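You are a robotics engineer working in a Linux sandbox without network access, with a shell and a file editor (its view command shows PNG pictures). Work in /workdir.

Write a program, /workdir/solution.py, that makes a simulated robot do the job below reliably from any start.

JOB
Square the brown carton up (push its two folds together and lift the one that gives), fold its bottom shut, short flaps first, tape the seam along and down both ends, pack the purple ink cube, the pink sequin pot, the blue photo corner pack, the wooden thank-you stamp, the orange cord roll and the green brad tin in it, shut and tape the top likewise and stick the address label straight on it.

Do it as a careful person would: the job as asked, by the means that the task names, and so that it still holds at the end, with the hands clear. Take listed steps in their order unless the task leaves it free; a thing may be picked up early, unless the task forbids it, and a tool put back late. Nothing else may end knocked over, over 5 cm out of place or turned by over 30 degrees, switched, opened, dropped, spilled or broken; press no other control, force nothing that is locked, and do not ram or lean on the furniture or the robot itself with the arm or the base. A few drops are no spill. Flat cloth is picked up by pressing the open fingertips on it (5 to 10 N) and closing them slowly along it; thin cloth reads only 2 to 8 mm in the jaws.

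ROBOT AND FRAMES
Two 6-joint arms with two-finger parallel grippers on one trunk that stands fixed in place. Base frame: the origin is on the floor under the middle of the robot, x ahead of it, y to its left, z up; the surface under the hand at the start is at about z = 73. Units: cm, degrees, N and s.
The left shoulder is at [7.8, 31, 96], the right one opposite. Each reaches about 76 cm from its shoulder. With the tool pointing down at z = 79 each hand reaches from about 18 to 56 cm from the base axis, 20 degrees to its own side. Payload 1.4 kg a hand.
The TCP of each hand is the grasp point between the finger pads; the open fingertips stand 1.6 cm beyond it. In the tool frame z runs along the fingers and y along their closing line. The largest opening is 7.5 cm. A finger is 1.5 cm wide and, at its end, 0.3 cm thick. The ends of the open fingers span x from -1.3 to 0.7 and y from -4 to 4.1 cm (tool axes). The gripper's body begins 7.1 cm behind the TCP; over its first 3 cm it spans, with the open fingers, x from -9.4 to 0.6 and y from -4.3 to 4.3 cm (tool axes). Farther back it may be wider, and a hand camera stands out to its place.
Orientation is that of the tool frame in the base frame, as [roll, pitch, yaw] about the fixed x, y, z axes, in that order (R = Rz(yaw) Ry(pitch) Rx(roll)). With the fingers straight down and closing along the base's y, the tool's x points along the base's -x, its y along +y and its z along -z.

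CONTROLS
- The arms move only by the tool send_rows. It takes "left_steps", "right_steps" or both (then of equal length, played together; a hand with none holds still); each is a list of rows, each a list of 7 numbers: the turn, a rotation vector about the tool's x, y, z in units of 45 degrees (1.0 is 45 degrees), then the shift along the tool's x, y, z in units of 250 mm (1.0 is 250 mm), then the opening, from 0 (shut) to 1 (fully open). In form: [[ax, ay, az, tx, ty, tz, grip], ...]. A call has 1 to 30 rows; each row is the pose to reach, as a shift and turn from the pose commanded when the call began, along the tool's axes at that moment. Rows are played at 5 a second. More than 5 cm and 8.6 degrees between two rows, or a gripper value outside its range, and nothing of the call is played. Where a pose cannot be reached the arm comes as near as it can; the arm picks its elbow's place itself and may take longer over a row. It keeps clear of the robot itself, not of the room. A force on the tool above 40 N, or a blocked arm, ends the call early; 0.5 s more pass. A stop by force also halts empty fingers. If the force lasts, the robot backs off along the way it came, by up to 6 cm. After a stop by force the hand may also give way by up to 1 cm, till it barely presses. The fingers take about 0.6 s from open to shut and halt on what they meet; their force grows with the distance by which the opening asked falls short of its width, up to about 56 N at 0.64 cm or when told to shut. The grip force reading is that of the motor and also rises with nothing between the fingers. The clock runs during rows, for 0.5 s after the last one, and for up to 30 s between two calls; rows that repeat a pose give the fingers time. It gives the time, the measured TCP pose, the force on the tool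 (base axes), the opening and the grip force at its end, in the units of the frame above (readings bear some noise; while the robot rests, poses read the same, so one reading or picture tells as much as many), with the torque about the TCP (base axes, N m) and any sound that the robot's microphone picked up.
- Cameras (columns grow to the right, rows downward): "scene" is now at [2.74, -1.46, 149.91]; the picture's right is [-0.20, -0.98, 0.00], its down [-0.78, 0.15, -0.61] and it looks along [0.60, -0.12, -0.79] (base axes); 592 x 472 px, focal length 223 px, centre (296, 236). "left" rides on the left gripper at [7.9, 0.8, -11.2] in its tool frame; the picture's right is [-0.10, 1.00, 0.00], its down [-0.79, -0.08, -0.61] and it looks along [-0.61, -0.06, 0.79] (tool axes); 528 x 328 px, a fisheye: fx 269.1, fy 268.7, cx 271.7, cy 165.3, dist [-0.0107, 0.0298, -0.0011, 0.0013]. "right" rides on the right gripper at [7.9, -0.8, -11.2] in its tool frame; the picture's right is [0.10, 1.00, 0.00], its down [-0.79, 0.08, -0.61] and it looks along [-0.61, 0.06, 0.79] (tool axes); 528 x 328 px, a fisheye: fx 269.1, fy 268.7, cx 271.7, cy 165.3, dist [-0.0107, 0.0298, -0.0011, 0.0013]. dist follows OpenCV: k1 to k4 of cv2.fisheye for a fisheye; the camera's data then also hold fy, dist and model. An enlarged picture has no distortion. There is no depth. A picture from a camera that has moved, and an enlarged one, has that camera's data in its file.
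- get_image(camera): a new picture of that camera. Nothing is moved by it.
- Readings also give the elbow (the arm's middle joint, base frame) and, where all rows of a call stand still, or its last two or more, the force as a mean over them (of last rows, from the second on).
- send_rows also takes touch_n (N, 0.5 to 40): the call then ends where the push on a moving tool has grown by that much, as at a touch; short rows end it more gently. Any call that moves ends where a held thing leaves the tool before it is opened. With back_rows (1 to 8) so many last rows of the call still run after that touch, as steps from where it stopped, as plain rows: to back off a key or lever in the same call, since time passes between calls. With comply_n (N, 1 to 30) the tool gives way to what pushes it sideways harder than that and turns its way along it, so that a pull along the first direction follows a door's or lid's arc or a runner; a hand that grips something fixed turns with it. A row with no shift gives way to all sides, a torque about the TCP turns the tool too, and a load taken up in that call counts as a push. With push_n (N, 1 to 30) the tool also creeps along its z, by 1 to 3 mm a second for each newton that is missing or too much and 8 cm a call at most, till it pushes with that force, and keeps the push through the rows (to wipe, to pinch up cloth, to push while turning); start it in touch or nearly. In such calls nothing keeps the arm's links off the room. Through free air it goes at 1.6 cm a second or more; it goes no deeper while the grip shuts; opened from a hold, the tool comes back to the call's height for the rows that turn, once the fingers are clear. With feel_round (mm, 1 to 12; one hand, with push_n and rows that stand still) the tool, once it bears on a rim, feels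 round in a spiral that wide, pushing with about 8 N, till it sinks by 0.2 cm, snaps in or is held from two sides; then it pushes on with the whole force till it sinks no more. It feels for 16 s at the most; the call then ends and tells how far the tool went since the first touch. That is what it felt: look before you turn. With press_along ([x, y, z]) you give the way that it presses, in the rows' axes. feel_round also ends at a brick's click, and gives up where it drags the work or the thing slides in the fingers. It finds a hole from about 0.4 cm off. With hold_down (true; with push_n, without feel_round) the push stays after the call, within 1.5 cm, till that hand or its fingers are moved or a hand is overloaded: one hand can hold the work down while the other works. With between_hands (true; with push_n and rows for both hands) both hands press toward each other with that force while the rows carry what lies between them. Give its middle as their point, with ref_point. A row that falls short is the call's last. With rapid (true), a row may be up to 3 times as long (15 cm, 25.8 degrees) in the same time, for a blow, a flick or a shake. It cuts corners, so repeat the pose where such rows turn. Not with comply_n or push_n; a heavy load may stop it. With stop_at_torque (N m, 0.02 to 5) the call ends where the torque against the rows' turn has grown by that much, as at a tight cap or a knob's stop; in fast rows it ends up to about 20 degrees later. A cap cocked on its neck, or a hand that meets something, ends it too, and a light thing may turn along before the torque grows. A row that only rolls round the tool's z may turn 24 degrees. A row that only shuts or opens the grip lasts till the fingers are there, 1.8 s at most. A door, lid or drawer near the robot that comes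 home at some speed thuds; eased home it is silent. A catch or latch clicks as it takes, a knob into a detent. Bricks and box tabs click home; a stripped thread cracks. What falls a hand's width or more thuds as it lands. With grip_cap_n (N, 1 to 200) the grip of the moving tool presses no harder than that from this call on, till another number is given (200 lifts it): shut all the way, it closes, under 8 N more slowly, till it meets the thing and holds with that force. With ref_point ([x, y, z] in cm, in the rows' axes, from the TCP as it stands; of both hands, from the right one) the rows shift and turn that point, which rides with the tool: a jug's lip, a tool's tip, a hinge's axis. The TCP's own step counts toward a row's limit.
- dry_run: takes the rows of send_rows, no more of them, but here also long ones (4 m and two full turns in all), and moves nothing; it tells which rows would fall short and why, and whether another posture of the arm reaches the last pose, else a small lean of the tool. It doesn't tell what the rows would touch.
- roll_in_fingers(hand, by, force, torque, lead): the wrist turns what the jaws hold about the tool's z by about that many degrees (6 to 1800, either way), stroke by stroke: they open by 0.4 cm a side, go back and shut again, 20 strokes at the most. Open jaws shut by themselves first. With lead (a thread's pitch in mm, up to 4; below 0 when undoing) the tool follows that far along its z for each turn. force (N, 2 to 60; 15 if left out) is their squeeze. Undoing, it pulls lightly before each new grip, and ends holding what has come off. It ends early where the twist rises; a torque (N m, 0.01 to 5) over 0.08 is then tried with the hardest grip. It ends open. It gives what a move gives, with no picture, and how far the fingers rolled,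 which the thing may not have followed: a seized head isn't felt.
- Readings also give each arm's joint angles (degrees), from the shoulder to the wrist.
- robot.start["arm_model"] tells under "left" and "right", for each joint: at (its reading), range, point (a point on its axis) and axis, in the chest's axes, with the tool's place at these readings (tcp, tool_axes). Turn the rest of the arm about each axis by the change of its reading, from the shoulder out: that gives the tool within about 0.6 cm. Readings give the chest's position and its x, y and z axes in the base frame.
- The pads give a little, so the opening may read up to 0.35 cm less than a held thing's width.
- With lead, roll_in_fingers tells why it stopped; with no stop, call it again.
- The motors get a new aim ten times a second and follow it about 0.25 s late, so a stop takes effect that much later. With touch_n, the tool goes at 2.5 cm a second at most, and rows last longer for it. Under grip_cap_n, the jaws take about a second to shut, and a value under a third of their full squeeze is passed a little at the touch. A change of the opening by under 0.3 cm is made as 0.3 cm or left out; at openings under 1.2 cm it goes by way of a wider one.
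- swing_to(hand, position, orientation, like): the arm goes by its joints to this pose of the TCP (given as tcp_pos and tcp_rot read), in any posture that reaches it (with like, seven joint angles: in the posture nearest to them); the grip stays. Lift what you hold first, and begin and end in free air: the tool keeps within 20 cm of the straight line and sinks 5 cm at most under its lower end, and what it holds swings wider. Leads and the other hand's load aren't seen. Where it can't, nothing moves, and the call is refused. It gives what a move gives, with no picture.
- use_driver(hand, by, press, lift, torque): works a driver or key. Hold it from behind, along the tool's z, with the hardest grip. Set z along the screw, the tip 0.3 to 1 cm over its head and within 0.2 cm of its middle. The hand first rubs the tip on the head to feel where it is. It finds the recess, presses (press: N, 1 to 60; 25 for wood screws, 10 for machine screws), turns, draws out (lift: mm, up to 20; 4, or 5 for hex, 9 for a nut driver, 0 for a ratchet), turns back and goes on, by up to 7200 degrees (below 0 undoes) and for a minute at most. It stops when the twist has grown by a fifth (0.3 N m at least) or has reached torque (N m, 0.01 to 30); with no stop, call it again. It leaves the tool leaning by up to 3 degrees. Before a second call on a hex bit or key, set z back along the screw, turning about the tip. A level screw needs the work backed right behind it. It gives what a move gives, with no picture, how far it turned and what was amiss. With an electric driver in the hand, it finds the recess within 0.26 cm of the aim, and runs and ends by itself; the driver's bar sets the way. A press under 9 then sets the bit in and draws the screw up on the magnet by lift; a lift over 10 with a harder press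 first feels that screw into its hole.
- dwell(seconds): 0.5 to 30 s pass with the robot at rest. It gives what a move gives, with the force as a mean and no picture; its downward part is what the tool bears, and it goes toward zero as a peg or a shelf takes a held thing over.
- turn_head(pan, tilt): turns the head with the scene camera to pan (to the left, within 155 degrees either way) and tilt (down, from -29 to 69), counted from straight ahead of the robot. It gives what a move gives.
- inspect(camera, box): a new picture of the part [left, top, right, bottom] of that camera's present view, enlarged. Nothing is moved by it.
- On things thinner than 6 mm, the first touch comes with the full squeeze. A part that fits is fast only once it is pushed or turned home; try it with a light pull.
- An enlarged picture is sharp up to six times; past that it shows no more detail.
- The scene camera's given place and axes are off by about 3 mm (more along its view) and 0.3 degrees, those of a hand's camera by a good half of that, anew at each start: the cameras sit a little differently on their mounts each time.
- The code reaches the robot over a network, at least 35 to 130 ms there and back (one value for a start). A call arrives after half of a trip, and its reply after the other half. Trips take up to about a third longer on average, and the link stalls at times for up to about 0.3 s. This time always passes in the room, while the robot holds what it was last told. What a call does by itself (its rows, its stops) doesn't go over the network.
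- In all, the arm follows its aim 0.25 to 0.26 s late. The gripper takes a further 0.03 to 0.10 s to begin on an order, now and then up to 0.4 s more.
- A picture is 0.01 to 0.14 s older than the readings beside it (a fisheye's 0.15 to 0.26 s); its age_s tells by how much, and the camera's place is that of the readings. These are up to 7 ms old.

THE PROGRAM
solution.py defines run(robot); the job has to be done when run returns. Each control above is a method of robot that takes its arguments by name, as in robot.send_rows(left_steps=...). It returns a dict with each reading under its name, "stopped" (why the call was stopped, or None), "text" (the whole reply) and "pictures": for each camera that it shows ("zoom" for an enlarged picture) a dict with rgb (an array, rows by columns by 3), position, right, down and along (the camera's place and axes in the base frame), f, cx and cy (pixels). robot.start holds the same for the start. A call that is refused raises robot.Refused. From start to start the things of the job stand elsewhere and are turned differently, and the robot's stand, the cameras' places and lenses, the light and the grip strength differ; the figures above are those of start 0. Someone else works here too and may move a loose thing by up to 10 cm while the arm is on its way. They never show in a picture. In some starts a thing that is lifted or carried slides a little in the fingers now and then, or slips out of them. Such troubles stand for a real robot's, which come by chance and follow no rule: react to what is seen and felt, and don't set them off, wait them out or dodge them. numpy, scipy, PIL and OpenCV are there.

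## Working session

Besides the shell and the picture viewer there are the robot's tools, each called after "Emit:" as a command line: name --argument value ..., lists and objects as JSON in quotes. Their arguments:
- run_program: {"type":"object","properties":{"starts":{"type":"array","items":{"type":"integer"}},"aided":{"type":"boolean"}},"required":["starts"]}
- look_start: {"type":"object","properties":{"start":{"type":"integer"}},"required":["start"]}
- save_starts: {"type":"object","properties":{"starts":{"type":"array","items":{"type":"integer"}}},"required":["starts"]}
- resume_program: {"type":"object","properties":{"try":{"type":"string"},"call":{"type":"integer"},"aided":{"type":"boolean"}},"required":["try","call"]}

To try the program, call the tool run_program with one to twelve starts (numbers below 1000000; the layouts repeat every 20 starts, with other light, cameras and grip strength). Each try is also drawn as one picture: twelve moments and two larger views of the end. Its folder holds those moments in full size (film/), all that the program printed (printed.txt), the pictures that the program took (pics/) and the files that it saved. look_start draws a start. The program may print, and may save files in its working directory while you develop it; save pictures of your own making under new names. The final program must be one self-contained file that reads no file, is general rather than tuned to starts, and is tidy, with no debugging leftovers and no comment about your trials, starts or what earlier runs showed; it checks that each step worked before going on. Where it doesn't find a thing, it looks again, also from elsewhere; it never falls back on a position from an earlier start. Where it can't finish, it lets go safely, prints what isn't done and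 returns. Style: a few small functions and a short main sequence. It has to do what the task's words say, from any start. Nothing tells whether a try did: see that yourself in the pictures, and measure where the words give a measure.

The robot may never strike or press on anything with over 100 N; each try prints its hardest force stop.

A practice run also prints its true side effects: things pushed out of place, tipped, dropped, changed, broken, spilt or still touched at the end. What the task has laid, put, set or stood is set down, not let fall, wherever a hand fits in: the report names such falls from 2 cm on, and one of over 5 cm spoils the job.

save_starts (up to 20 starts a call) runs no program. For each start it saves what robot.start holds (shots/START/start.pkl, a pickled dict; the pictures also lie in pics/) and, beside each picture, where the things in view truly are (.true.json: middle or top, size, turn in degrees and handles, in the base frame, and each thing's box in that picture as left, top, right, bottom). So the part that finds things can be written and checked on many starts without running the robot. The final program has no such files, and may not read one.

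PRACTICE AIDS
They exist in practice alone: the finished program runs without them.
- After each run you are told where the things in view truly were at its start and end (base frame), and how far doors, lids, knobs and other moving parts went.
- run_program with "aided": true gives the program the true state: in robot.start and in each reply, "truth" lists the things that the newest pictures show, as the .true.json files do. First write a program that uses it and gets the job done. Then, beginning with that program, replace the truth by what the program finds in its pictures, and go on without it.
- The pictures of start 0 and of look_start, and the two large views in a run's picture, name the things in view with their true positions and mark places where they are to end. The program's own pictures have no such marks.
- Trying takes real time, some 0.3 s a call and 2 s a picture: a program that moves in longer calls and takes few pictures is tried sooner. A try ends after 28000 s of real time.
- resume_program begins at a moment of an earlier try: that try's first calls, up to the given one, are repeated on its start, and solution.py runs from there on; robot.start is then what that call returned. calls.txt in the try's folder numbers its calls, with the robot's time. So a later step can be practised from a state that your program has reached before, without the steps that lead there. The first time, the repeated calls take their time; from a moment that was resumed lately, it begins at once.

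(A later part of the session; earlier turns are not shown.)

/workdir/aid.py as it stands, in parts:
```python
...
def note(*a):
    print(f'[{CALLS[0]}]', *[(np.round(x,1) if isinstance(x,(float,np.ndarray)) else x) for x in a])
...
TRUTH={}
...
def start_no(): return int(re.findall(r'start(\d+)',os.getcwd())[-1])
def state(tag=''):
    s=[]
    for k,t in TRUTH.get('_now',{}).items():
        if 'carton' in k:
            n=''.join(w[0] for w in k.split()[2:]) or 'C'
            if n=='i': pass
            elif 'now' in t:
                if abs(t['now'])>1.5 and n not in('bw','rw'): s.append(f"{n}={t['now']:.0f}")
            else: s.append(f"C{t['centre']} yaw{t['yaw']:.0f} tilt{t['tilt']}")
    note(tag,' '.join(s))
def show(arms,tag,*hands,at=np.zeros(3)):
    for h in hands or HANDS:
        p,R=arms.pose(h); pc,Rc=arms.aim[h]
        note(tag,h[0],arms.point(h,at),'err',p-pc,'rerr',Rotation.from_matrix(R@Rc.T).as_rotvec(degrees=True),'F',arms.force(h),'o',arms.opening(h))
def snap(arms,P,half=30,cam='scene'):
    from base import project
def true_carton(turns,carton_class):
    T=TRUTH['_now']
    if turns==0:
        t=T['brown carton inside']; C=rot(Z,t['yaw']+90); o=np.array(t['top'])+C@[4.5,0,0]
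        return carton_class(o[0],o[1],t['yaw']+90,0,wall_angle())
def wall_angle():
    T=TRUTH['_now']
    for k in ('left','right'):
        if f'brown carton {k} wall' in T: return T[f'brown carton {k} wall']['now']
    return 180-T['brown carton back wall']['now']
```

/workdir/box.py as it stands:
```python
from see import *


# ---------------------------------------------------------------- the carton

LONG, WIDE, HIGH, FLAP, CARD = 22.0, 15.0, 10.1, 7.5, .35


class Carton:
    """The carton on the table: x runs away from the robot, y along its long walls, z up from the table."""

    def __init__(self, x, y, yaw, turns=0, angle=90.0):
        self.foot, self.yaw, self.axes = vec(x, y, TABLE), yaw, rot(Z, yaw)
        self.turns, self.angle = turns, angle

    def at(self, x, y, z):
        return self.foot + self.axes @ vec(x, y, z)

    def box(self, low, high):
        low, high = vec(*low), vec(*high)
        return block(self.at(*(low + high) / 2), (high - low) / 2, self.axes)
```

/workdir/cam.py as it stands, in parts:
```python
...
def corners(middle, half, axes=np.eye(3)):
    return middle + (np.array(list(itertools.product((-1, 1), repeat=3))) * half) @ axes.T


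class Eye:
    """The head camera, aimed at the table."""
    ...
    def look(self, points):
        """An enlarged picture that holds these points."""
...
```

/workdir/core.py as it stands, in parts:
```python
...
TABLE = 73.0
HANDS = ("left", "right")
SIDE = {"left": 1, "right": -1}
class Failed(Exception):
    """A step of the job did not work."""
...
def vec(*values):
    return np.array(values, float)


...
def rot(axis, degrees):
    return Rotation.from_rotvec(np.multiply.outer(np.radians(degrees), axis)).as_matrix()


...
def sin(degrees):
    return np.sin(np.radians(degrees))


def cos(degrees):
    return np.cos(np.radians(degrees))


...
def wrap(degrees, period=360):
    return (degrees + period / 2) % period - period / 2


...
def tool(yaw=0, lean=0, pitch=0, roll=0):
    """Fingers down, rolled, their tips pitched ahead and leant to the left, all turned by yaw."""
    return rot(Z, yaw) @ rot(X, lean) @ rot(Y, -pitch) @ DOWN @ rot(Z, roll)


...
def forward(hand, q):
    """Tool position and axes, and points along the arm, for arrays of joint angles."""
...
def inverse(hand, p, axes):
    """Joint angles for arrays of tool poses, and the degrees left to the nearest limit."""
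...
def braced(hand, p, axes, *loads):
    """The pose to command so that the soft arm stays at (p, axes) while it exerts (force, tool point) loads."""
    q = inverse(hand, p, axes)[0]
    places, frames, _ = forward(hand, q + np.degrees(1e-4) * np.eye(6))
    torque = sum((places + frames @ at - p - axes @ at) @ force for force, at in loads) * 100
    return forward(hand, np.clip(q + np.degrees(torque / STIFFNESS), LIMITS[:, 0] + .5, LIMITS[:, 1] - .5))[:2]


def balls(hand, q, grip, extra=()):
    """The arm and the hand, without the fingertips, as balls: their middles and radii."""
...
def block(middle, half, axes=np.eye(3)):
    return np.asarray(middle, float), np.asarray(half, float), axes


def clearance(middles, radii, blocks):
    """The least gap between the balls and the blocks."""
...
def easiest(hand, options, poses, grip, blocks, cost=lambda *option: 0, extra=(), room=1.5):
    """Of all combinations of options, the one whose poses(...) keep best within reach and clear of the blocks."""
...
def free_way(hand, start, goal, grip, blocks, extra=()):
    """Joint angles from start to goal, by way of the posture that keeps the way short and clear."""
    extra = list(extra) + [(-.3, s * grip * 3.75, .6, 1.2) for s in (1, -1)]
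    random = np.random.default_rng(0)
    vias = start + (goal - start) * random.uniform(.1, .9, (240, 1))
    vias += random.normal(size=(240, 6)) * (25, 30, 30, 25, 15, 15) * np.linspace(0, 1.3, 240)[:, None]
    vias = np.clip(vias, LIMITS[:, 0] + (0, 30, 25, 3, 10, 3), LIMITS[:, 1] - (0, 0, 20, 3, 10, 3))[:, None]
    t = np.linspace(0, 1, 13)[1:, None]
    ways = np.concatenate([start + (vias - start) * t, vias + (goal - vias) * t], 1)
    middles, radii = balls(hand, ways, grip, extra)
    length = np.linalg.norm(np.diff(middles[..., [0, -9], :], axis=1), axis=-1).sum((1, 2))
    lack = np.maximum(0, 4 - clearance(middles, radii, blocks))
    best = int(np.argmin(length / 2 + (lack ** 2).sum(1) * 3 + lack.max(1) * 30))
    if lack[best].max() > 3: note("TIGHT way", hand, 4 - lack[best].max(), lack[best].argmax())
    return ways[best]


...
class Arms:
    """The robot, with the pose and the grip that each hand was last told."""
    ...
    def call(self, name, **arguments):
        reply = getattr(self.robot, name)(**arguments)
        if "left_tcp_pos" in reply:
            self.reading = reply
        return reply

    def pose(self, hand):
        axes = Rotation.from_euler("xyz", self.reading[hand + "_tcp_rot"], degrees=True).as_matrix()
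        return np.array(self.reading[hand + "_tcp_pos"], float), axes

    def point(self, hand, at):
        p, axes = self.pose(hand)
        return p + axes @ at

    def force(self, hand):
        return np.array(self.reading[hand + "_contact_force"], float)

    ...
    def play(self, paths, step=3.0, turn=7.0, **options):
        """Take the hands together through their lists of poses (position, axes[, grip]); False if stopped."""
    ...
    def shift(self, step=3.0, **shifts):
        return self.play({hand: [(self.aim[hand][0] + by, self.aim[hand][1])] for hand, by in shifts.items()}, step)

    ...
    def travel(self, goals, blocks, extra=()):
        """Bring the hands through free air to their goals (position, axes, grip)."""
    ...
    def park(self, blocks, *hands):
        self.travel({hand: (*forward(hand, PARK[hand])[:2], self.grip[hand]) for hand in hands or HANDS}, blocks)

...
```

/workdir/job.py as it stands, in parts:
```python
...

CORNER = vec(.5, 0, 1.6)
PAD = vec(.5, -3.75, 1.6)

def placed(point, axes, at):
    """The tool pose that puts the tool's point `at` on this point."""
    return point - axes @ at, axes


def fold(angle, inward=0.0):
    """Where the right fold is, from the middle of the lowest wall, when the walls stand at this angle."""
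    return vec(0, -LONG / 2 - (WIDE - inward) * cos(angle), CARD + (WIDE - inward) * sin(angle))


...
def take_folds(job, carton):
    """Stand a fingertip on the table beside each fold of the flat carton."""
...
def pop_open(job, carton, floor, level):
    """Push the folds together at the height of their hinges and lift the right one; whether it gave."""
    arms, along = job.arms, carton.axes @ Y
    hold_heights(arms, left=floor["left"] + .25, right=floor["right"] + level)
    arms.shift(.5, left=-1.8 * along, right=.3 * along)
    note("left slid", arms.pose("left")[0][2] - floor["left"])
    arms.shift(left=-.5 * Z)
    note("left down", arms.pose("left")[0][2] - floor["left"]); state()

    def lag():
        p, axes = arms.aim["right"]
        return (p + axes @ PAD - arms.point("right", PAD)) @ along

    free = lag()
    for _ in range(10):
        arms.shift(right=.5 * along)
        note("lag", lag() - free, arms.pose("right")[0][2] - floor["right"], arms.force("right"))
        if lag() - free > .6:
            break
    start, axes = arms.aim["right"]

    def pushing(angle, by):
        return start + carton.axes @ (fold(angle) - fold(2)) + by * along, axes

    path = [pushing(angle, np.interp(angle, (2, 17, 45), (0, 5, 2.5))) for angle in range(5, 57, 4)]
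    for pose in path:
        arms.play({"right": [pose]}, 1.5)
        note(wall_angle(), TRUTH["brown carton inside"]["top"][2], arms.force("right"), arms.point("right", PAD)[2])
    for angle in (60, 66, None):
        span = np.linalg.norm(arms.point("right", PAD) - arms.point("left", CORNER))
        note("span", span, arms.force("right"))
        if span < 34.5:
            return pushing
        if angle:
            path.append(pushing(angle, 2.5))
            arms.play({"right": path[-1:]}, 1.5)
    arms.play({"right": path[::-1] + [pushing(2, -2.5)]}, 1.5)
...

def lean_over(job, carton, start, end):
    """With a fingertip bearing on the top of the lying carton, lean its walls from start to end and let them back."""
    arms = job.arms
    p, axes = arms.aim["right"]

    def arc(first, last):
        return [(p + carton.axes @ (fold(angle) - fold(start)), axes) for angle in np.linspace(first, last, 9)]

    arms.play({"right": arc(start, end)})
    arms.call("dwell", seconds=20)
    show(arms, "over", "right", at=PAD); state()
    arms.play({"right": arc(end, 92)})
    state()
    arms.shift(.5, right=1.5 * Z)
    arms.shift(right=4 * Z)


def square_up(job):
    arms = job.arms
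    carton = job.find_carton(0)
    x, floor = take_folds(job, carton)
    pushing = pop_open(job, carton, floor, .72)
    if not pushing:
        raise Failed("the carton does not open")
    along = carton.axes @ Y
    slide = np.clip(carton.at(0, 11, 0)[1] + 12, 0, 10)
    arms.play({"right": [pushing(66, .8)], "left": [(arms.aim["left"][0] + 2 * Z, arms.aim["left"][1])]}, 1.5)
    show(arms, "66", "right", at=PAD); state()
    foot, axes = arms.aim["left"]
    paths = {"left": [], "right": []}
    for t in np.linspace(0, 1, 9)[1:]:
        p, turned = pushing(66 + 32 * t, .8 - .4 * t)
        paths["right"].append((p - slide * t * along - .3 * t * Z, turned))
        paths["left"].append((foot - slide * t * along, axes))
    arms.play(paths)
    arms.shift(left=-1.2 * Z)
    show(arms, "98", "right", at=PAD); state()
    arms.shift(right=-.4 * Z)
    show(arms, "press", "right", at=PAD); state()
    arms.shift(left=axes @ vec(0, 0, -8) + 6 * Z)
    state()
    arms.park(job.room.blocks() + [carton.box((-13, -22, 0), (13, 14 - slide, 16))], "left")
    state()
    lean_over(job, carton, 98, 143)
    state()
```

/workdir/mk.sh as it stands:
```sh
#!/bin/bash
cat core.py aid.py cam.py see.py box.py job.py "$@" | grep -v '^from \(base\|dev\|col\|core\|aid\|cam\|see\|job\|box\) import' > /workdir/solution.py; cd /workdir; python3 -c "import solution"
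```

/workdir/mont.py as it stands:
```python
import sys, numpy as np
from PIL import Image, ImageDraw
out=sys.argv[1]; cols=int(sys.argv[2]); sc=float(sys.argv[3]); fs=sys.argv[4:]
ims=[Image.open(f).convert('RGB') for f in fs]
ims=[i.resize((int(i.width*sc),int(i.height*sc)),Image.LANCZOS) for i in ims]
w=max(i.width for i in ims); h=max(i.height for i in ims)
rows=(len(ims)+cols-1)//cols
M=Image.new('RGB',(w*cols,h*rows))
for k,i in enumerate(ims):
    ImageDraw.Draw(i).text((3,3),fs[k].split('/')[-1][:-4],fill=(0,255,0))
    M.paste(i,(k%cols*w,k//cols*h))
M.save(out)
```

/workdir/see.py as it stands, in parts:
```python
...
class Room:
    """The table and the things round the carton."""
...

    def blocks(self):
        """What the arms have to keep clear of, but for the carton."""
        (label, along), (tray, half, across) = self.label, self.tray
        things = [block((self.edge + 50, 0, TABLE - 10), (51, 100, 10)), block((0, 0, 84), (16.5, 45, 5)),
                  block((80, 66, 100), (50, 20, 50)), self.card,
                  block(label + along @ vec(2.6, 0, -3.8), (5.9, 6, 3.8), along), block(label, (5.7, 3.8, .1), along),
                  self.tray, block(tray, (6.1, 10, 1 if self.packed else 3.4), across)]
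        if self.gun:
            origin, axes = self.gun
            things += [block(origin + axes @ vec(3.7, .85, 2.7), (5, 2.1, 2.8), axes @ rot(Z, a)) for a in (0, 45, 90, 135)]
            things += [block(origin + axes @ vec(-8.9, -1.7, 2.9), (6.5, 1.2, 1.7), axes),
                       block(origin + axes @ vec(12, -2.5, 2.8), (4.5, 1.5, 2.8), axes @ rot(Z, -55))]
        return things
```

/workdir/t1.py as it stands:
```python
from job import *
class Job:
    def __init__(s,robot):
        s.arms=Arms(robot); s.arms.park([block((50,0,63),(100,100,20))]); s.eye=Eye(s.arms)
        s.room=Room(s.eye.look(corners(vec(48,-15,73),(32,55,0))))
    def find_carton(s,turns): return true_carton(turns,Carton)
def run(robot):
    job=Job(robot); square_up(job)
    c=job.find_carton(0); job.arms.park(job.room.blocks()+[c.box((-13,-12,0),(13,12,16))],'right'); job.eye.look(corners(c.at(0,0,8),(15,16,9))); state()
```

```bash
cd /workdir
python3 - <<'E'
import re
s=open('core.py').read()
s=s.replace("""    lack = np.maximum(0, 4 - clearance(middles, radii, blocks))
    best = int(np.argmin(length / 2 + (lack ** 2).sum(1) * 3 + lack.max(1) * 30))
""","""    lack = np.maximum(0, 4 - clearance(middles, radii, blocks))
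    cramped = np.maximum(0, 24 - np.linalg.norm(middles[..., -8, :2] - (6, 30 * SIDE[hand]), axis=-1)).max(1)
    cramped += np.maximum(0, 3 - inverse(hand, *forward(hand, ways)[:2])[1]).max(1)
    best = int(np.argmin(length / 2 + (lack ** 2).sum(1) * 3 + lack.max(1) * 30 + cramped * 10))
""")
open('core.py','w').write(s)
s=open('job.py').read()
i=s.index('def lean_over')
s=s[:i]+'''def lean_over(job, carton, start, end):
    """With a fingertip bearing on the top of the lying carton, lean its walls from start to end and let them back."""
    arms, step = job.arms, 4.5 * np.sign(end - start)
    axes, lowest = arms.aim["right"][1], arms.point("right", PAD)[2] - WIDE * (sin(start) - sin(end))
    way_back = []
    for angle in np.arange(start, end + 3 * step, step):
        wall = carton.axes @ vec(0, -cos(angle), sin(angle))
        way_back.insert(0, (arms.aim["right"][0] + wall * (1 + abs(end - angle) / 40), axes))
        easing = np.clip((arms.force("right") @ wall - 7) / 25, -.2, .5)
        arms.shift(right=carton.axes @ (fold(angle + step) - fold(angle)) + easing * wall)
        note("lean", angle + step, wall_angle(), arms.force("right"), arms.point("right", PAD)[2] - lowest)
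        if arms.point("right", PAD)[2] < lowest + .35:
            break
    arms.call("dwell", seconds=20)
    state()
    arms.play({"right": way_back + [(way_back[-1][0] + 4 * Z, axes)]}, 1.5)


def square_up(job):
    arms = job.arms
    carton = job.find_carton(0)
    x, floor = take_folds(job, carton)
    pushing = pop_open(job, carton, floor, .8)
    if not pushing:
        raise Failed("the carton does not open")
    along = carton.axes @ Y
    slide = np.clip(carton.at(0, 11, 0)[1] + 12, 0, 10)
    arms.play({"right": [pushing(66, .8)], "left": [(arms.aim["left"][0] + 1.5 * Z, arms.aim["left"][1])]}, 1.5)
    foot, axes = arms.aim["left"]
    paths = {"left": [], "right": []}
    for t in np.linspace(0, 1, 9)[1:]:
        p, turned = pushing(66 + 32 * t, .8 - .4 * t)
        paths["right"].append((p - slide * t * along - .3 * t * Z, turned))
        paths["left"].append((foot - slide * t * along, axes))
    arms.play(paths)
    show(arms, "98", "right", at=PAD); state()
    for _ in range(4):
        if arms.force("right")[2] < 5:
            arms.shift(right=-.25 * Z)
    show(arms, "press", "right", at=PAD); state()
    arms.shift(left=axes @ vec(0, 0, -8) + 6 * Z)
    arms.park(job.room.blocks() + [carton.box((-13, -22, 0), (13, 14 - slide, 16))], "left")
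    state()
    lean_over(job, carton, 95, 134)
    state()
'''
s=s.replace('''    note("left slid", arms.pose("left")[0][2] - floor["left"])
''','').replace('''    note("left down", arms.pose("left")[0][2] - floor["left"]); state()
''','').replace('''        note("lag", lag() - free, arms.pose("right")[0][2] - floor["right"], arms.force("right"))
''','').replace('''    for pose in path:
        arms.play({"right": [pose]}, 1.5)
        note(wall_angle(), TRUTH["brown carton inside"]["top"][2], arms.force("right"), arms.point("right", PAD)[2])
''','''    for part in (path[:4], path[4:8], path[8:]):
        arms.play({"right": part}, 1.5)
        note(wall_angle(), TRUTH["brown carton inside"]["top"][2], arms.force("right"), arms.point("right", PAD)[2])
''')
open('job.py','w').write(s)
s=open('aid.py').read()
i=s.index('def snap'); j=s.index('def wall_angle')
s=s[:i]+'''def true_carton(turns,carton_class):
    T=TRUTH['_now']; t=T['brown carton']; yaw=wrap(t['yaw']+90,180); C=rot(Z,yaw)
    o=np.array(t['centre'])+C@rot(Y,90*turns)@[0,0,7.65]
    return carton_class(o[0],o[1],yaw,turns,wall_angle())
'''+s[j:]
s=s.replace("""    return 180-T['brown carton back wall']['now']""","""    return 180-T['brown carton back wall']['now'] if 'brown carton back wall' in T else 90.0""")
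s=s.replace("""if abs(t['now'])>1.5 and n not in('bw','rw'): s.append""","""if abs(t['now'])>1.5 and n not in('bw','rw','lw'): s.append""").replace("note(tag,' '.join(s))","note(tag,' '.join(s),'w',wall_angle())")
open('aid.py','w').write(s)
E
cat > g7.py <<'E'
from core import *
import core
core.note=print
def cone(hand,c,beta,yaw=0):
    s=SIDE[hand]; d=vec(cos(beta),0,-sin(beta)); z=-s*cos(c)*Y+sin(c)*d; x=cos(c)*d+s*sin(c)*Y
    return rot(Z,yaw)@np.column_stack([x,np.cross(z,x),z])
for xw,yw in itertools.product((36,45),(-23,-19)):
  for hand in HANDS:
   for turn in (90,60,30,0) if hand=='right' else (90,):
    res=[]
    for c,b0 in itertools.product((20,25,30,35,40,50),range(-10,91,10)):
        m=99;cl=99
        for h0,h1 in ((8.5,12.5),(12.5,7.9),(8.5,6.5)):
            t=np.linspace(0,1,7); z=73+h0+(h1-h0)*t+5*np.sin(np.pi*t)
            R=np.array([cone(hand,c,b0+turn*x) for x in t]); p=np.stack([xw+0*z,yw+SIDE[hand]*11.4+0*z,z],-1)-R@[-.5,0,1.6]
            q,mm=inverse(hand,p,R); m=min(m,mm.min())
            obs=[block((50,0,63),(100,100,10)),block((xw,yw,90),(13,10.9,20)),block((xw+5,20,73),(16,20,3.6)),block((xw+19,12,73),(8,9,7.6)),block((xw+8,-57,73),(16,8,5.7))]
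            cl=min(cl,clearance(*balls(hand,q,1 if turn==90 else 0),obs).min())
        res.append((min(m,20)+10*min(cl,1.2),c,b0,round(m),round(cl,1)))
    print(xw,yw,hand,turn,[x[1:] for x in sorted(res,reverse=True)[:4]])
E
python3 g7.py | sed 's/np.float64//g'; ./mk.sh t1.py
```

```text
36 -23 left 90 [(35, 40, 27, (0.8)), (35, 50, 21, (0.8)), (30, 50, 20, (0.4)), (35, 30, 16, (0.8))]
36 -23 right 90 [(40, 50, -38, (-0.1)), (50, 40, -23, (-2.0)), (40, 60, -43, (-0.3)), (50, 30, -26, (-2.0))]
36 -23 right 60 [(40, 70, -23, (-0.1)), (40, 60, -30, (-0.1)), (40, 80, -32, (-0.1)), (50, 60, -14, (-2.0))]
36 -23 right 30 [(40, 90, -14, (-0.1)), (40, 80, -17, (-0.1)), (35, 90, -17, (-0.6)), (40, 70, -23, (-0.1))]
36 -23 right 0 [(40, 90, -11, (-0.1)), (35, 10, -7, (-1.1)), (30, 10, 0, (-1.9)), (40, 80, -17, (-0.1))]
36 -19 left 90 [(35, 40, 23, (0.8)), (35, 50, 20, (0.8)), (30, 50, 18, (0.4)), (30, 40, 17, (0.4))]
36 -19 right 90 [(50, 30, -5, (-2.0)), (50, 20, -6, (-2.0)), (35, 50, -34, (0.8)), (35, 60, -36, (0.8))]
36 -19 right 60 [(35, 70, -21, (0.8)), (40, 70, -17, (-0.1)), (30, 80, -27, (0.9)), (35, 80, -27, (0.8))]
36 -19 right 30 [(35, 90, -10, (0.8)), (35, 80, -15, (0.8)), (30, 90, -16, (0.8)), (40, 90, -8, (-0.1))]
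36 -19 right 0 [(35, 90, -9, (0.8)), (40, 90, -4, (-0.1)), (35, 80, -15, (0.8)), (30, 90, -16, (0.8))]
45 -23 left 90 [(35, 20, 15, (0.8)), (30, 30, 23, (0.3)), (35, 30, 10, (0.8)), (30, 20, 13, (0.2))]
45 -23 right 90 [(50, 10, -4, (-2.0)), (40, 10, -23, (-0.2)), (40, 0, -27, (-0.1)), (40, 20, -23, (-0.7))]
45 -23 right 60 [(40, 40, -22, (-0.2)), (50, 40, -4, (-2.0)), (50, 30, -4, (-2.0)), (50, 20, -4, (-2.0))]
45 -23 right 30 [(40, 70, -12, (-0.2)), (40, 60, -16, (-0.1)), (50, 70, -1, (-2.0)), (40, 50, -19, (-0.1))]
45 -23 right 0 [(40, 90, -4, (-0.1)), (40, 80, -8, (-0.1)), (40, 70, -12, (-0.1)), (35, 90, -9, (-0.5))]
45 -19 left 90 [(35, 30, 22, (0.8)), (30, 40, 20, (0.4)), (30, 30, 19, (0.3)), (35, 20, 10, (0.8))]
45 -19 right 90 [(40, 10, -7, (-0.1)), (35, 10, -18, (0.8)), (35, 20, -18, (0.8)), (40, 20, -14, (-0.1))]
45 -19 right 60 [(40, 20, -7, (-0.1)), (40, 10, -7, (-0.1)), (40, 40, -7, (-0.1)), (40, 30, -7, (-0.1))]
45 -19 right 30 [(35, 70, -10, (0.8)), (40, 70, -3, (-0.1)), (35, 60, -13, (0.8)), (40, 60, -5, (-0.1))]
45 -19 right 0 [(35, 10, -1, (0.8)), (35, 90, -2, (0.8)), (35, 80, -6, (0.8)), (40, 90, 3, (-0.1))]
```

Emit:
run_program --starts '[1]' --aided true

```text
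start 1: the program ran to its end; ended at 80 s after 44 calls; force stops 1, the hardest at 40 N; side effects: none; picture: runs/033_start1/film.png
truly, at the start (base frame, cm): brown carton middle [41.7, -12.7, 73.2], turned -106.0 degrees; purple ink cube middle [35.2, 30.9, 74.6], turned -102.0 degrees; brown carton inside top [37.4, -11.5, 80.8], turned -106.0 degrees; pink sequin pot middle [34.1, 23.4, 74.8], turned -97.0 degrees; blue photo corner pack middle [33.0, 15.9, 74.7], turned -101.0 degrees; wooden thank-you stamp middle [42.7, 29.8, 74.7], turned -96.0 degrees; orange cord roll middle [41.6, 22.3, 74.9], turned -100.0 degrees; green brad tin middle [40.5, 14.8, 74.5], turned -95.0 degrees; address label middle [55.6, 11.2, 80.5], turned -80.0 degrees; brown carton left bottom flap middle [34.5, -7.0, 73.8], turned to 0.0 degrees (shut 90.0, open 0.0); brown carton front bottom flap middle [33.2, -10.2, 73.2], turned to 0.0 degrees (shut 90.0, open 0.0); brown carton left wall middle [42.7, -9.3, 73.8], turned to 2.0 degrees (shut 90.0, open 0.0); brown carton back bottom flap middle [29.0, -24.6, 74.1], turned to 0.0 degrees (shut 90.0, open 0.0); supplies tray middle [37.9, 22.8, 73.5], turned -98.0 degrees; brown carton back wall middle [37.5, -27.1, 74.1], turned to 178.0 degrees (shut 90.0, open 0.0); brown carton left top flap middle [50.8, -11.7, 73.8], turned to 0.0 degrees (shut 90.0, open 0.0)
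truly, at the end (base frame, cm): brown carton middle [41.5, -10.7, 73.2], turned -102.0 degrees; purple ink cube middle [35.2, 30.9, 74.6], turned -102.0 degrees; brown carton inside top [37.1, -9.7, 80.8], turned -102.0 degrees; pink sequin pot middle [34.1, 23.4, 74.8], turned -97.0 degrees; blue photo corner pack middle [33.0, 15.9, 74.7], turned -101.0 degrees; wooden thank-you stamp middle [42.7, 29.8, 74.7], turned -96.0 degrees; orange cord roll middle [41.6, 22.3, 74.9], turned -100.0 degrees; green brad tin middle [40.5, 14.8, 74.5], turned -95.0 degrees; address label middle [55.6, 11.2, 80.5], turned -80.0 degrees; supplies tray middle [37.9, 22.8, 73.5], turned -98.0 degrees; brown carton right bottom flap middle [29.4, -26.2, 76.7], turned to -0.0 degrees (shut 90.0, open 0.0); brown carton back bottom flap middle [30.0, -21.8, 80.5], turned to 0.0 degrees (shut 90.0, open 0.0); brown carton right wall middle [37.7, -28.0, 76.7], turned to 27.6 degrees (shut 90.0, open 0.0); brown carton back wall middle [38.7, -23.6, 80.5], turned to 152.4 degrees (shut 90.0, open 0.0); teal tape gun middle [46.5, -50.6, 75.9], turned 3.0 degrees; brown carton right top flap middle [46.0, -29.8, 76.7], turned to -0.0 degrees (shut 90.0, open 0.0)
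truly, parts that move: brown carton left bottom flap turns from 90 (shut) to 0 (open) degrees: 0 at the start, 0 to 0 on the way, 0 at the end; brown carton front bottom flap turns from 90 (shut) to 0 (open) degrees: 0 at the start, 0 to 0 on the way, 0 at the end; brown carton left wall turns from 90 (shut) to 0 (open) degrees: 2 at the start, 2 to 80 on the way, 27.6 at the end; brown carton back bottom flap turns from 90 (shut) to 0 (open) degrees: 0 at the start, 0 to 0 on the way, 0 at the end; brown carton back wall turns from 90 (shut) to 0 (open) degrees: 178 at the start, 100 to 178 on the way, 152.4 at the end; brown carton left top flap turns from 90 (shut) to 0 (open) degrees: 0 at the start, 0 to 0 on the way, 0 at the end; window handle turns from 0 (shut) to 90 (open) degrees: 0 at the start, 0 to 0 on the way, 0 at the end; brown carton back top flap turns from 90 (shut) to 0 (open) degrees: 0 at the start, 0 to 0 on the way, 0 at the end
[4] easiest left (-3.5, 35, 40, 0) margin 48.0 gap 2.1
[4] easiest right (20, 0) margin 28.0 gap 1.3
[26] 8.1 81.5 [ -4.4 -14.3   1. ] 77.2
[27] 14.7 82.1 [ -3.9 -10.7  -0.2] 80.9
[28] 51.6 80.9 [-1.6 -7.7  4.7] 84.8
[28] span 32.4 [-1.6 -7.7  4.7]
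[30] STOPPED stopped in row 8 (left hand): the force on the tool passed its limit at 40 N (the readings are from after the stop); the commanded pose is now the measured one
[30] 98 r [ 34.2 -29.5  88. ] err [0. 0. 0.] rerr [0. 0. 0.] F [-0.9 -1.8  0.5] o 7.5
[30]  C[40.9, -17.5, 73.3] yaw-105 tilt0 w 80.0
[31] press r [ 34.2 -29.6  87.9] err [-0.1 -0.   0.1] rerr [-0.2  0.2  0.1] F [-2.6 -2.2  5.4] o 7.5
[31]  C[40.9, -17.5, 73.3] yaw-105 tilt1 w 79.9
[33]  C[41.5, -10.7, 73.2] yaw-102 tilt0 w 27.6
[34] lean 99.5 27.6 [-0.6 -0.5  0.4] 3.8
[35] lean 104.0 27.6 [-0.9 -0.1 -0.3] 3.4
[36] lean 108.5 27.6 [-0.3 -0.2  1. ] 3.0
[37] lean 113.0 27.6 [ 0.8 -0.3  0.4] 2.4
[38] lean 117.5 27.6 [-1.  -0.1  0. ] 1.6
[39] lean 122.0 27.6 [0.2 0.4 0.7] 0.9
[40] lean 126.5 27.6 [-0.1 -0.6  0.9] -0.1
[41]  C[41.5, -10.7, 73.2] yaw-102 tilt0 w 27.6
[42]  C[41.5, -10.7, 73.2] yaw-102 tilt0 w 27.6
[44]  C[41.5, -10.7, 73.2] yaw-102 tilt0 w 27.6
```

```bash
cd /workdir; ls runs/033_start1/film; sed -n 28,36p runs/033_start1/calls.txt; cat > t2.py <<'E'
from job import *
def run(robot):
    arms=Arms(robot)
    print('\n'.join(l for l in robot.start['text'].split('\n') if 'truth' not in l)[:1500])
    whole=arms.call("get_image",camera="scene")["pictures"]["scene"]
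    eye=Eye.__new__(Eye); eye.arms=arms; eye.whole=whole
    P=arms.point('left',CORNER); note(P); eye.look(corners(P,(12,12,6)))
    for h in HANDS: arms.call('get_image',camera=h)
    state()
E
./mk.sh t2.py
```

```text
00_0s.png
01_5s.png
02_7s.png
03_13s.png
04_19s.png
05_25s.png
06_37s.png
07_45s.png
08_51s.png
09_71s.png
10_80s.png
11_80s.png
28 34.2 s send_rows
29 35.2 s send_rows
30 37.2 s send_rows
31 38.0 s send_rows
32 39.6 s send_rows
33 45.3 s send_rows
34 46.1 s send_rows
35 46.8 s send_rows
36 47.6 s send_rows
```

Emit:
resume_program --try "033_start1" --call 31 --aided true

```text
start 1: the program ran to its end; ended at 38 s after 4 calls; force stops 1, the hardest at 40 N; side effects: swap carton right is still touched; swap carton back is still touched; swap carton left is still touched; picture: runs/034_start1/film.png
truly, at the start (base frame, cm): brown carton middle [41.7, -12.7, 73.2], turned -106.0 degrees; purple ink cube middle [35.2, 30.9, 74.6], turned -102.0 degrees; brown carton inside top [37.4, -11.5, 80.8], turned -106.0 degrees; pink sequin pot middle [34.1, 23.4, 74.8], turned -97.0 degrees; blue photo corner pack middle [33.0, 15.9, 74.7], turned -101.0 degrees; wooden thank-you stamp middle [42.7, 29.8, 74.7], turned -96.0 degrees; orange cord roll middle [41.6, 22.3, 74.9], turned -100.0 degrees; green brad tin middle [40.5, 14.8, 74.5], turned -95.0 degrees; address label middle [55.6, 11.2, 80.5], turned -80.0 degrees; brown carton left bottom flap middle [34.5, -7.0, 73.8], turned to 0.0 degrees (shut 90.0, open 0.0); brown carton front bottom flap middle [33.2, -10.2, 73.2], turned to 0.0 degrees (shut 90.0, open 0.0); brown carton left wall middle [42.7, -9.3, 73.8], turned to 2.0 degrees (shut 90.0, open 0.0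); brown carton back bottom flap middle [29.0, -24.6, 74.1], turned to 0.0 degrees (shut 90.0, open 0.0); supplies tray middle [37.9, 22.8, 73.5], turned -98.0 degrees; brown carton back wall middle [37.5, -27.1, 74.1], turned to 178.0 degrees (shut 90.0, open 0.0); brown carton left top flap middle [50.8, -11.7, 73.8], turned to 0.0 degrees (shut 90.0, open 0.0)
truly, at the end (base frame, cm): brown carton middle [40.9, -17.5, 73.3], turned -105.0 degrees; brown carton inside top [36.6, -16.4, 81.0], turned -105.0 degrees; pink sequin pot middle [34.1, 23.4, 74.8], turned -97.0 degrees; blue photo corner pack middle [33.0, 15.9, 74.7], turned -101.0 degrees; orange cord roll middle [41.6, 22.3, 74.9], turned -100.0 degrees; green brad tin middle [40.5, 14.8, 74.5], turned -95.0 degrees; address label middle [55.6, 11.2, 80.5], turned -80.0 degrees; brown carton left wall middle [43.4, -8.0, 81.0], turned to 79.9 degrees (shut 90.0, open 0.0); brown carton left bottom flap middle [35.2, -5.8, 81.0], turned to 0.0 degrees (shut 90.0, open 0.0); brown carton back wall middle [40.2, -20.1, 88.4], turned to 100.1 degrees (shut 90.0, open 0.0); brown carton back bottom flap middle [31.6, -17.9, 88.4], turned to 0.0 degrees (shut 90.0, open 0.0); brown carton right wall middle [37.7, -29.6, 80.7], turned to 79.9 degrees (shut 90.0, open 0.0); brown carton right bottom flap middle [29.5, -27.5, 80.7], turned to -0.0 degrees (shut 90.0, open 0.0); brown carton front bottom flap middle [32.3, -15.2, 73.3], turned to 0.0 degrees (shut 90.0, open 0.0); brown carton left top flap middle [51.6, -10.1, 81.0], turned to 0.0 degrees (shut 90.0, open 0.0); brown carton back top flap middle [48.8, -22.4, 88.4], turned to 0.0 degrees (shut 90.0, open 0.0)
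truly, parts that move: brown carton left bottom flap turns from 90 (shut) to 0 (open) degrees: 0 at the start, 0 to 0 on the way, 0 at the end; brown carton front bottom flap turns from 90 (shut) to 0 (open) degrees: 0 at the start, 0 to 0 on the way, 0 at the end; brown carton left wall turns from 90 (shut) to 0 (open) degrees: 2 at the start, 2 to 80 on the way, 79.9 at the end; brown carton back bottom flap turns from 90 (shut) to 0 (open) degrees: 0 at the start, 0 to 0 on the way, 0 at the end; brown carton back wall turns from 90 (shut) to 0 (open) degrees: 178 at the start, 100 to 178 on the way, 100.1 at the end; brown carton left top flap turns from 90 (shut) to 0 (open) degrees: 0 at the start, 0 to 0 on the way, 0 at the end; window handle turns from 0 (shut) to 90 (open) degrees: 0 at the start, 0 to 0 on the way, 0 at the end; brown carton back top flap turns from 90 (shut) to 0 (open) degrees: 0 at the start, 0 to 0 on the way, 0 at the end
time_s: 38.0
left_tcp_pos: [39.78, -5.36, 75.03]
left_tcp_rot: [-143.8, 33.7, -170.9]
left_contact_force: [1.4, 1.5, 1.2]
left_torque: [0.02, 0.02, 0.0]
left_opening: 0.0
left_grip_force: 36.5
left_joint angles: [42.7, 43.5, 0.0, 119.1, -30.4, 89.2, 40.8]
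left_elbow: [20.79, 16.32, 115.21]
right_tcp_pos: [34.94, -26.33, 90.27]
right_tcp_rot: [167.2, 22.1, 158.9]
right_contact_force: [-1.4, -2.1, 6.5]
right_torque: [-0.23, 0.1, -0.04]
right_opening: 7.5
right_grip_force: 0.1
right_joint angles: [2.2, -6.8, 0.0, 130.5, 31.2, 86.7, 21.6]
right_elbow: [4.91, -29.98, 122.21]
right joints allow a turn about the tool's z of: [100.0, -150.0]
chest position: [-0.01, 0.01, 96.01]
chest axes: [[1.0, 0.0, 0.0001], [0.0, 1.0, 0.0], [-0.0001, 0.0, 1.0]]
head pan, tilt: [-15.0, 55.0]
stops so far: 1, the hardest at 40 N
[1] [40.2 -6.2 73.7]
[4]  C[40.9, -17.5, 73.3] yaw-105 tilt1 w 79.9
```

```bash
cd /workdir; python3 mont.py pics/m.png 3 0.9 $(ls runs/034_start1/pics/*.png | tail -3)
```

```text
(no output)
```

View /workdir/pics/m.png

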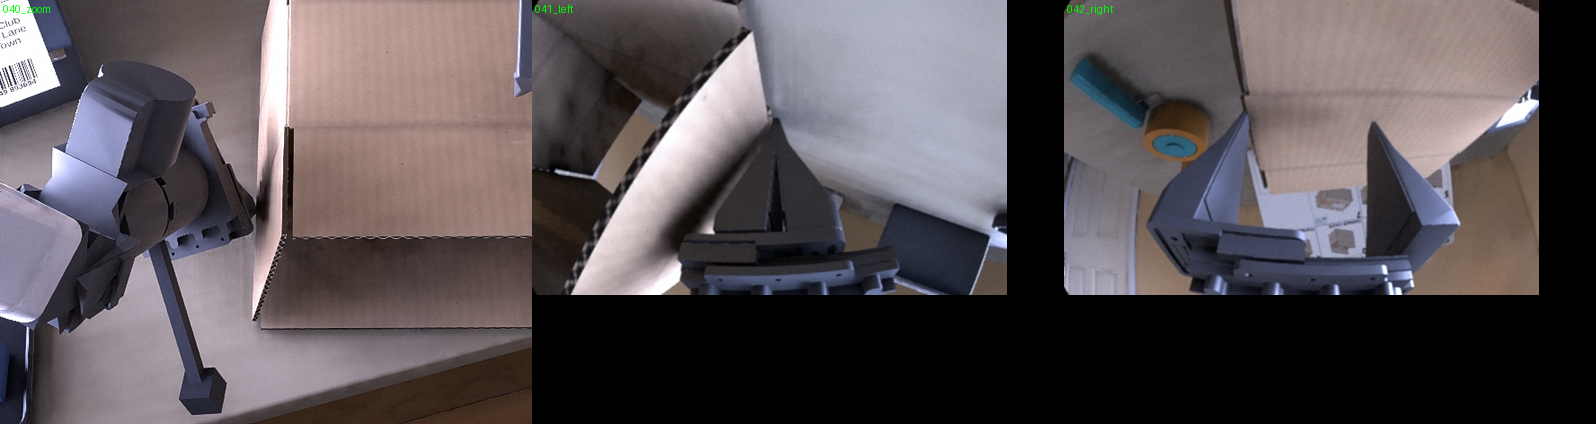

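```bash
cd /workdir; python3 - <<'E'
s=open('job.py').read()
s=s.replace('''    arms.play({"right": [pushing(66, .8)], "left": [(arms.aim["left"][0] + 1.5 * Z, arms.aim["left"][1])]}, 1.5)
''','''    arms.play({"right": [pushing(66, .8)], "left": [(arms.aim["left"][0] + 2 * Z, arms.aim["left"][1])]}, 1.5)
    note(floor, arms.pose("left")[0], arms.aim["left"][0]); state()
''').replace('''        paths["left"].append((foot - slide * t * along, axes))
''','''        paths["left"].append((foot - slide * t * along + t * Z, axes))
''')
s+='''

# ---------------------------------------------------------------- turning the carton over

HEEL = vec(-1, 0, 1.6)
MIDDLE = (CARD + WIDE / 2, FLAP + HIGH / 2, CARD + WIDE / 2, 2 * CARD + HIGH / 2)
SQUEEZE = 6.0


def cone(side, spread, swing):
    """A tool that points at an end wall, off its normal by spread; swing 0 is ahead, 90 down."""
    slant = vec(cos(swing), 0, -sin(swing))
    z, x = sin(spread) * slant - side * cos(spread) * Y, cos(spread) * slant + side * sin(spread) * Y
    return np.column_stack([x, np.cross(z, x), z])


def quarter_turn(job, carton, goal):
    """Take the carton by its end walls, turn it about its long axis and set it down as goal.

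    The two tips of the open left hand turn it, while it pivots on the tip of the shut right hand."""
    arms, blocks = job.arms, job.room.blocks()
    start, end = carton.at(0, 0, MIDDLE[carton.turns]), goal.at(0, 0, MIDDLE[goal.turns])

    def stations():
        for lift, t in [(0, 0), (2, 0)] + [(2, t) for t in np.linspace(0, 1, 13)[1:]] + [(-.3, 1)]:
            middle = start + (end - start) * t
            middle[2] = max(middle[2], TABLE + 15 * cos(90 * t - (58, 32)[carton.turns % 2]) * (0 < t < 1)) + lift
            yield middle, rot(Z, carton.yaw + (goal.yaw - carton.yaw) * t), t

    def left(spread, swing):
        return [placed(p + axes @ Y * (LONG / 2 + CARD), axes @ cone(1, spread, swing + 90 * t), HEEL) for p, axes, t in stations()]

    def right(lean, pitch):
        return [placed(p - axes @ Y * (LONG / 2 + CARD), axes @ tool(0, lean, pitch), TIP) for p, axes, t in stations()]

    paths = {"left": left(*easiest("left", ((32, 28), range(10, 61, 5)), left, 1, blocks, lambda spread, swing: abs(swing - 40) / 10 - spread)),
             "right": right(*easiest("right", ((45, 52), range(0, 51, 10)), right, 0, blocks, lambda lean, pitch: lean + pitch / 5))}
    inward = {hand: [-SIDE[hand] * axes @ Y for _, axes, _ in stations()] for hand in HANDS}

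    def holding(hand, i, depth):
        p, axes = paths[hand][i]
        return braced(hand, p + depth * inward[hand][i], axes, (SQUEEZE * inward[hand][i], TIP))

    arms.travel({hand: (*holding(hand, 0, -4.5), float(hand == "left")) for hand in HANDS}, blocks + carton.blocks())
    arms.play({hand: [holding(hand, 0, -2.2)] for hand in HANDS}, 1.5)
    sag = {hand: arms.aim[hand][0] - arms.pose(hand)[0] for hand in HANDS}
    note("sag", sag)
    for depth in np.arange(-1.2, 1.6, .3):
        arms.play({hand: [holding(hand, 0, depth)] for hand in HANDS}, 1)
        push = -np.mean([arms.force(hand) @ inward[hand][0] for hand in HANDS])
        note("depth", depth, push, arms.force("left"), arms.force("right"))
        if push > SQUEEZE - .7:
            break
    state()
    for part in (range(1, 2), range(2, 6), range(6, 10), range(10, 14), range(14, 15)):
        arms.play({hand: [holding(hand, i, depth) for i in part] for hand in HANDS}, 2, 5)
        show(arms, "turn", at=TIP); state()
    arms.play({hand: [holding(hand, -1, -5)] for hand in HANDS}, 1.2)
    state()
    arms.park(blocks + goal.blocks())
'''
s=s.replace('CORNER = vec(.5, 0, 1.6)\n','TIP = vec(-.25, 0, 1.6)\nCORNER = vec(.5, 0, 1.6)\n')
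open('job.py','w').write(s)
s=open('box.py').read()
s+='''
    def blocks(self):
        """The room that the carton takes with its flaps open."""
        depth, height = ((12.6, 15.7), (7.9, 25.2), (12.6, 15.7), (7.9, 18.4))[self.turns]
        return [self.box((-depth, -11.4, 0), (depth, 11.4, height))]
'''
open('box.py','w').write(s)
E
cat > t1.py <<'E'
from job import *
class Job:
    def __init__(s,robot,resume=False):
        s.arms=Arms(robot)
        if resume:
            s.__dict__.update(pickle.load(open(f'/workdir/rooms/{start_no()}.pkl','rb'))); s.eye=Eye.__new__(Eye); s.eye.arms=s.arms; s.eye.whole=s.whole
            return
        s.arms.park([block((50,0,63),(100,100,20))]); s.eye=Eye(s.arms)
        s.room=Room(s.eye.look(corners(vec(48,-15,73),(32,55,0))))
        pickle.dump(dict(room=s.room.__dict__,whole=s.eye.whole),open('room.pkl','wb'))
    def find_carton(s,turns): return true_carton(turns,Carton)
    def look(s,c): s.eye.look(corners(c.at(0,0,11),(13,14,12))); state()
def run(robot):
    job=Job(robot); square_up(job)
    c=job.find_carton(0); job.arms.park(job.room.blocks()+c.blocks(),'right'); job.look(c)
    c=job.find_carton(0); g=Carton(max(36,job.room.edge+9),-19,0,1)
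    quarter_turn(job,c,g); job.look(g)
E
./mk.sh t1.py
```

```text
(no output)
```

Emit:
run_program --starts '[1]' --aided true

```text
start 1: the program ran to its end; ended at 110 s after 60 calls; force stops 0; side effects: none; picture: runs/035_start1/film.png
truly, at the start (base frame, cm): brown carton middle [41.7, -12.7, 73.2], turned -106.0 degrees; purple ink cube middle [35.2, 30.9, 74.6], turned -102.0 degrees; brown carton inside top [37.4, -11.5, 80.8], turned -106.0 degrees; pink sequin pot middle [34.1, 23.4, 74.8], turned -97.0 degrees; blue photo corner pack middle [33.0, 15.9, 74.7], turned -101.0 degrees; wooden thank-you stamp middle [42.7, 29.8, 74.7], turned -96.0 degrees; orange cord roll middle [41.6, 22.3, 74.9], turned -100.0 degrees; green brad tin middle [40.5, 14.8, 74.5], turned -95.0 degrees; address label middle [55.6, 11.2, 80.5], turned -80.0 degrees; brown carton left bottom flap middle [34.5, -7.0, 73.8], turned to 0.0 degrees (shut 90.0, open 0.0); brown carton front bottom flap middle [33.2, -10.2, 73.2], turned to 0.0 degrees (shut 90.0, open 0.0); brown carton left wall middle [42.7, -9.3, 73.8], turned to 2.0 degrees (shut 90.0, open 0.0); brown carton back bottom flap middle [29.0, -24.6, 74.1], turned to 0.0 degrees (shut 90.0, open 0.0); supplies tray middle [37.9, 22.8, 73.5], turned -98.0 degrees; brown carton back wall middle [37.5, -27.1, 74.1], turned to 178.0 degrees (shut 90.0, open 0.0); brown carton left top flap middle [50.8, -11.7, 73.8], turned to 0.0 degrees (shut 90.0, open 0.0)
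truly, at the end (base frame, cm): brown carton middle [39.1, -16.3, 73.2], turned -93.0 degrees; purple ink cube middle [35.2, 30.9, 74.6], turned -102.0 degrees; brown carton inside top [34.7, -16.0, 80.8], turned -93.0 degrees; pink sequin pot middle [34.1, 23.4, 74.8], turned -97.0 degrees; blue photo corner pack middle [33.0, 15.9, 74.7], turned -101.0 degrees; wooden thank-you stamp middle [42.7, 29.8, 74.7], turned -96.0 degrees; orange cord roll middle [41.6, 22.3, 74.9], turned -100.0 degrees; green brad tin middle [40.5, 14.8, 74.5], turned -95.0 degrees; address label middle [55.6, 11.2, 80.5], turned -80.0 degrees; brown carton right bottom flap middle [29.8, -30.5, 79.8], turned to -0.0 degrees (shut 90.0, open 0.0); brown carton back bottom flap middle [29.8, -22.9, 86.7], turned to 0.0 degrees (shut 90.0, open 0.0); supplies tray middle [37.9, 22.8, 73.5], turned -98.0 degrees; brown carton right wall middle [38.2, -31.0, 79.9], turned to 61.2 degrees (shut 90.0, open 0.0); brown carton back wall middle [38.7, -23.5, 86.7], turned to 118.8 degrees (shut 90.0, open 0.0); brown carton right top flap middle [46.7, -31.5, 79.8], turned to -0.0 degrees (shut 90.0, open 0.0); teal tape gun middle [46.5, -50.6, 75.9], turned 3.0 degrees
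truly, parts that move: brown carton left bottom flap turns from 90 (shut) to 0 (open) degrees: 0 at the start, 0 to 3.4 on the way, 1.2 at the end; brown carton front bottom flap turns from 90 (shut) to 0 (open) degrees: 0 at the start, 0 to 0.1 on the way, 0.1 at the end; brown carton left wall turns from 90 (shut) to 0 (open) degrees: 2 at the start, 2 to 135 on the way, 52.6 at the end; brown carton back bottom flap turns from 90 (shut) to 0 (open) degrees: 0 at the start, 0 to 0 on the way, 0 at the end; brown carton back wall turns from 90 (shut) to 0 (open) degrees: 178 at the start, 45 to 178 on the way, 118.8 at the end; brown carton left top flap turns from 90 (shut) to 0 (open) degrees: 0 at the start, 0 to 0 on the way, -0 at the end; window handle turns from 0 (shut) to 90 (open) degrees: 0 at the start, 0 to 0 on the way, 0 at the end; brown carton back top flap turns from 90 (shut) to 0 (open) degrees: 0 at the start, 0 to 0 on the way, 0 at the end
3
[30] press r [ 34.9 -29.4  88.1] err [ 1.2 -1.   0.4] rerr [-3.1 -3.  -0.4] F [-0.2 -2.2 11.9] o 7.5
[30]  C[40.3, -20.1, 73.9] yaw-101 tilt4 lbf=3 w 95.3
[32]  C[39.9, -19.8, 73.2] yaw-98 tilt0 w 94.7
[33] lean 99.5 99.8 [ 1.2 -0.5  5.5] 4.1
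[34] lean 104.0 104.7 [-0.5 -1.3  4.5] 3.8
[35] lean 108.5 110.8 [0.3 0.5 5.6] 3.4
[36] lean 113.0 116.0 [-0.9  0.8  4.8] 2.9
[37] lean 117.5 120.9 [-0.4 -0.2  4.1] 2.3
[38] lean 122.0 126.2 [0.4 1.7 3.4] 1.5
[39] lean 126.5 131.1 [0.8 1.1 4.5] 0.8
[40] lean 131.0 135.0 [-1.2 -0.3  6.7] -0.0
[41]  C[39.8, -20.0, 73.2] yaw-98 tilt0 w 135.0
[42]  C[39.6, -19.7, 73.2] yaw-100 tilt0 w 92.6
[44]  C[39.6, -19.7, 73.2] yaw-100 tilt0 w 92.6
[44] easiest left (32, 40) margin 24.0 gap 3.1
[44] easiest right (45, 0) margin 15.0 gap 7.0
[44] TIGHT way right 0.2 23
[47] sag {'left': array([ 0.1 , -0.08,  0.03]), 'right': array([0.16, 0.09, 0.03])}
[48] depth -1.2 0.6 [0.1 0.  0.2] [ 0.9 -1.3 -1.9]
[49] depth -0.9 1.7 [0.  1.5 0.1] [ 1.3 -2.2  0.3]
[50] depth -0.6 2.6 [-0.1  3.5  0.6] [-1.3 -1.6 -0.5]
[51] depth -0.3 4.4 [0.2 5.  1.1] [ 0.9 -4.1  0.3]
[52] depth 0.0 5.9 [ 1.1  5.9 -0.4] [ 0.9 -6.1  0.7]
[52]  C[39.9, -19.3, 73.2] yaw-101 tilt0 w 90.1
[53] turn l [41.8 -8.7 82.8] err [ 0.6  0.7 -0.6] rerr [ 1.4 -0.1  2.1] F [ 2.1  3.4 -1.3] o 7.4
[53] turn r [ 37.8 -30.6  83. ] err [ 0.1 -0.9 -0.7] rerr [-2.4 -0.7  0.8] F [ 0.1 -2.9 -1.5] o 0.0
[53]  C[40.0, -19.4, 74.0] yaw-100 tilt4 w 84.9
[54] turn l [39.6 -8.9 88.4] err [ 0.   0.1 -0.4] rerr [ 1.  -0.4  0.4] F [-0.7  0.8 -1. ] o 7.4
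[54] turn r [ 37.1 -29.9  88.8] err [ 0.1 -0.4 -0.4] rerr [-1.6 -0.   0.3] F [-1.  -0.2 -1.2] o 0.0
[54]  C[39.4, -18.5, 76.2] yaw-95 tilt16 w 69.6
[55] turn l [37.9 -8.5 90.4] err [0.2 0.1 0.1] rerr [ 0.2 -0.5  0.2] F [-2.9  0.8 -0.1] o 7.4
[55] turn r [ 36.5 -29.4  90.9] err [ 0.  -0.1 -0.1] rerr [-0.6  0.2 -0.1] F [-0.9  0.6 -0.6] o 0.0
[55]  C[39.2, -16.6, 73.2] yaw-94 tilt0 w 79.5
[56] turn l [35.9 -8.  87.6] err [ 0.1 -0.  -0.1] rerr [ 0.1 -0.6  0.2] F [-3.8  0.8  0.5] o 7.4
[56] turn r [ 35.8 -28.9  88.9] err [-0.   0.1  0.3] rerr [ 0.4  0.2 -0.5] F [ 0.3 -0.9  2.1] o 0.0
[56]  C[39.1, -16.6, 73.2] yaw-94 tilt0 w 75.3
[57] turn l [35.8 -8.1 85.4] err [ 0. -0.  0.] rerr [ 0.4 -0.3  0.1] F [0.4 0.  1. ] o 7.4
[57] turn r [ 35.6 -28.6  87.1] err [-0.2  0.4  0.8] rerr [ 1.5  1.3 -1.1] F [0.  0.1 1.8] o 0.0
[57]  C[39.2, -16.2, 73.2] yaw-94 tilt0 w 57.8
[58]  C[39.1, -16.3, 73.2] yaw-93 tilt0 w 52.6
[60]  C[39.1, -16.3, 73.2] yaw-93 tilt0 w 61.2
```

```bash
cd /workdir; mkdir -p rooms; cp runs/035_start1/room.pkl rooms/1.pkl; cat > t2.py <<'E'
from job import *
def run(robot):
    arms=Arms(robot)
    whole=arms.call("get_image",camera="scene")["pictures"]["scene"]
    eye=Eye.__new__(Eye); eye.arms=arms; eye.whole=whole
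    for h in HANDS:
        P=arms.point(h,TIP); note(h,P,arms.force(h),arms.reading[h+'_torque']); eye.look(corners(P,(10,10,8)))
    for h in HANDS: arms.call('get_image',camera=h)
    for k,t in TRUTH['_now'].items():
        if 'wall' in k: print(k,t['centre'],t['axis'],t['pivot'])
    state()
E
./mk.sh t2.py; sed -n 50,56p runs/035_start1/calls.txt
```

```text
50 92.5 s send_rows
51 93.2 s send_rows
52 94.0 s send_rows
53 95.0 s send_rows
54 97.1 s send_rows
55 99.3 s send_rows
56 101.5 s send_rows
```

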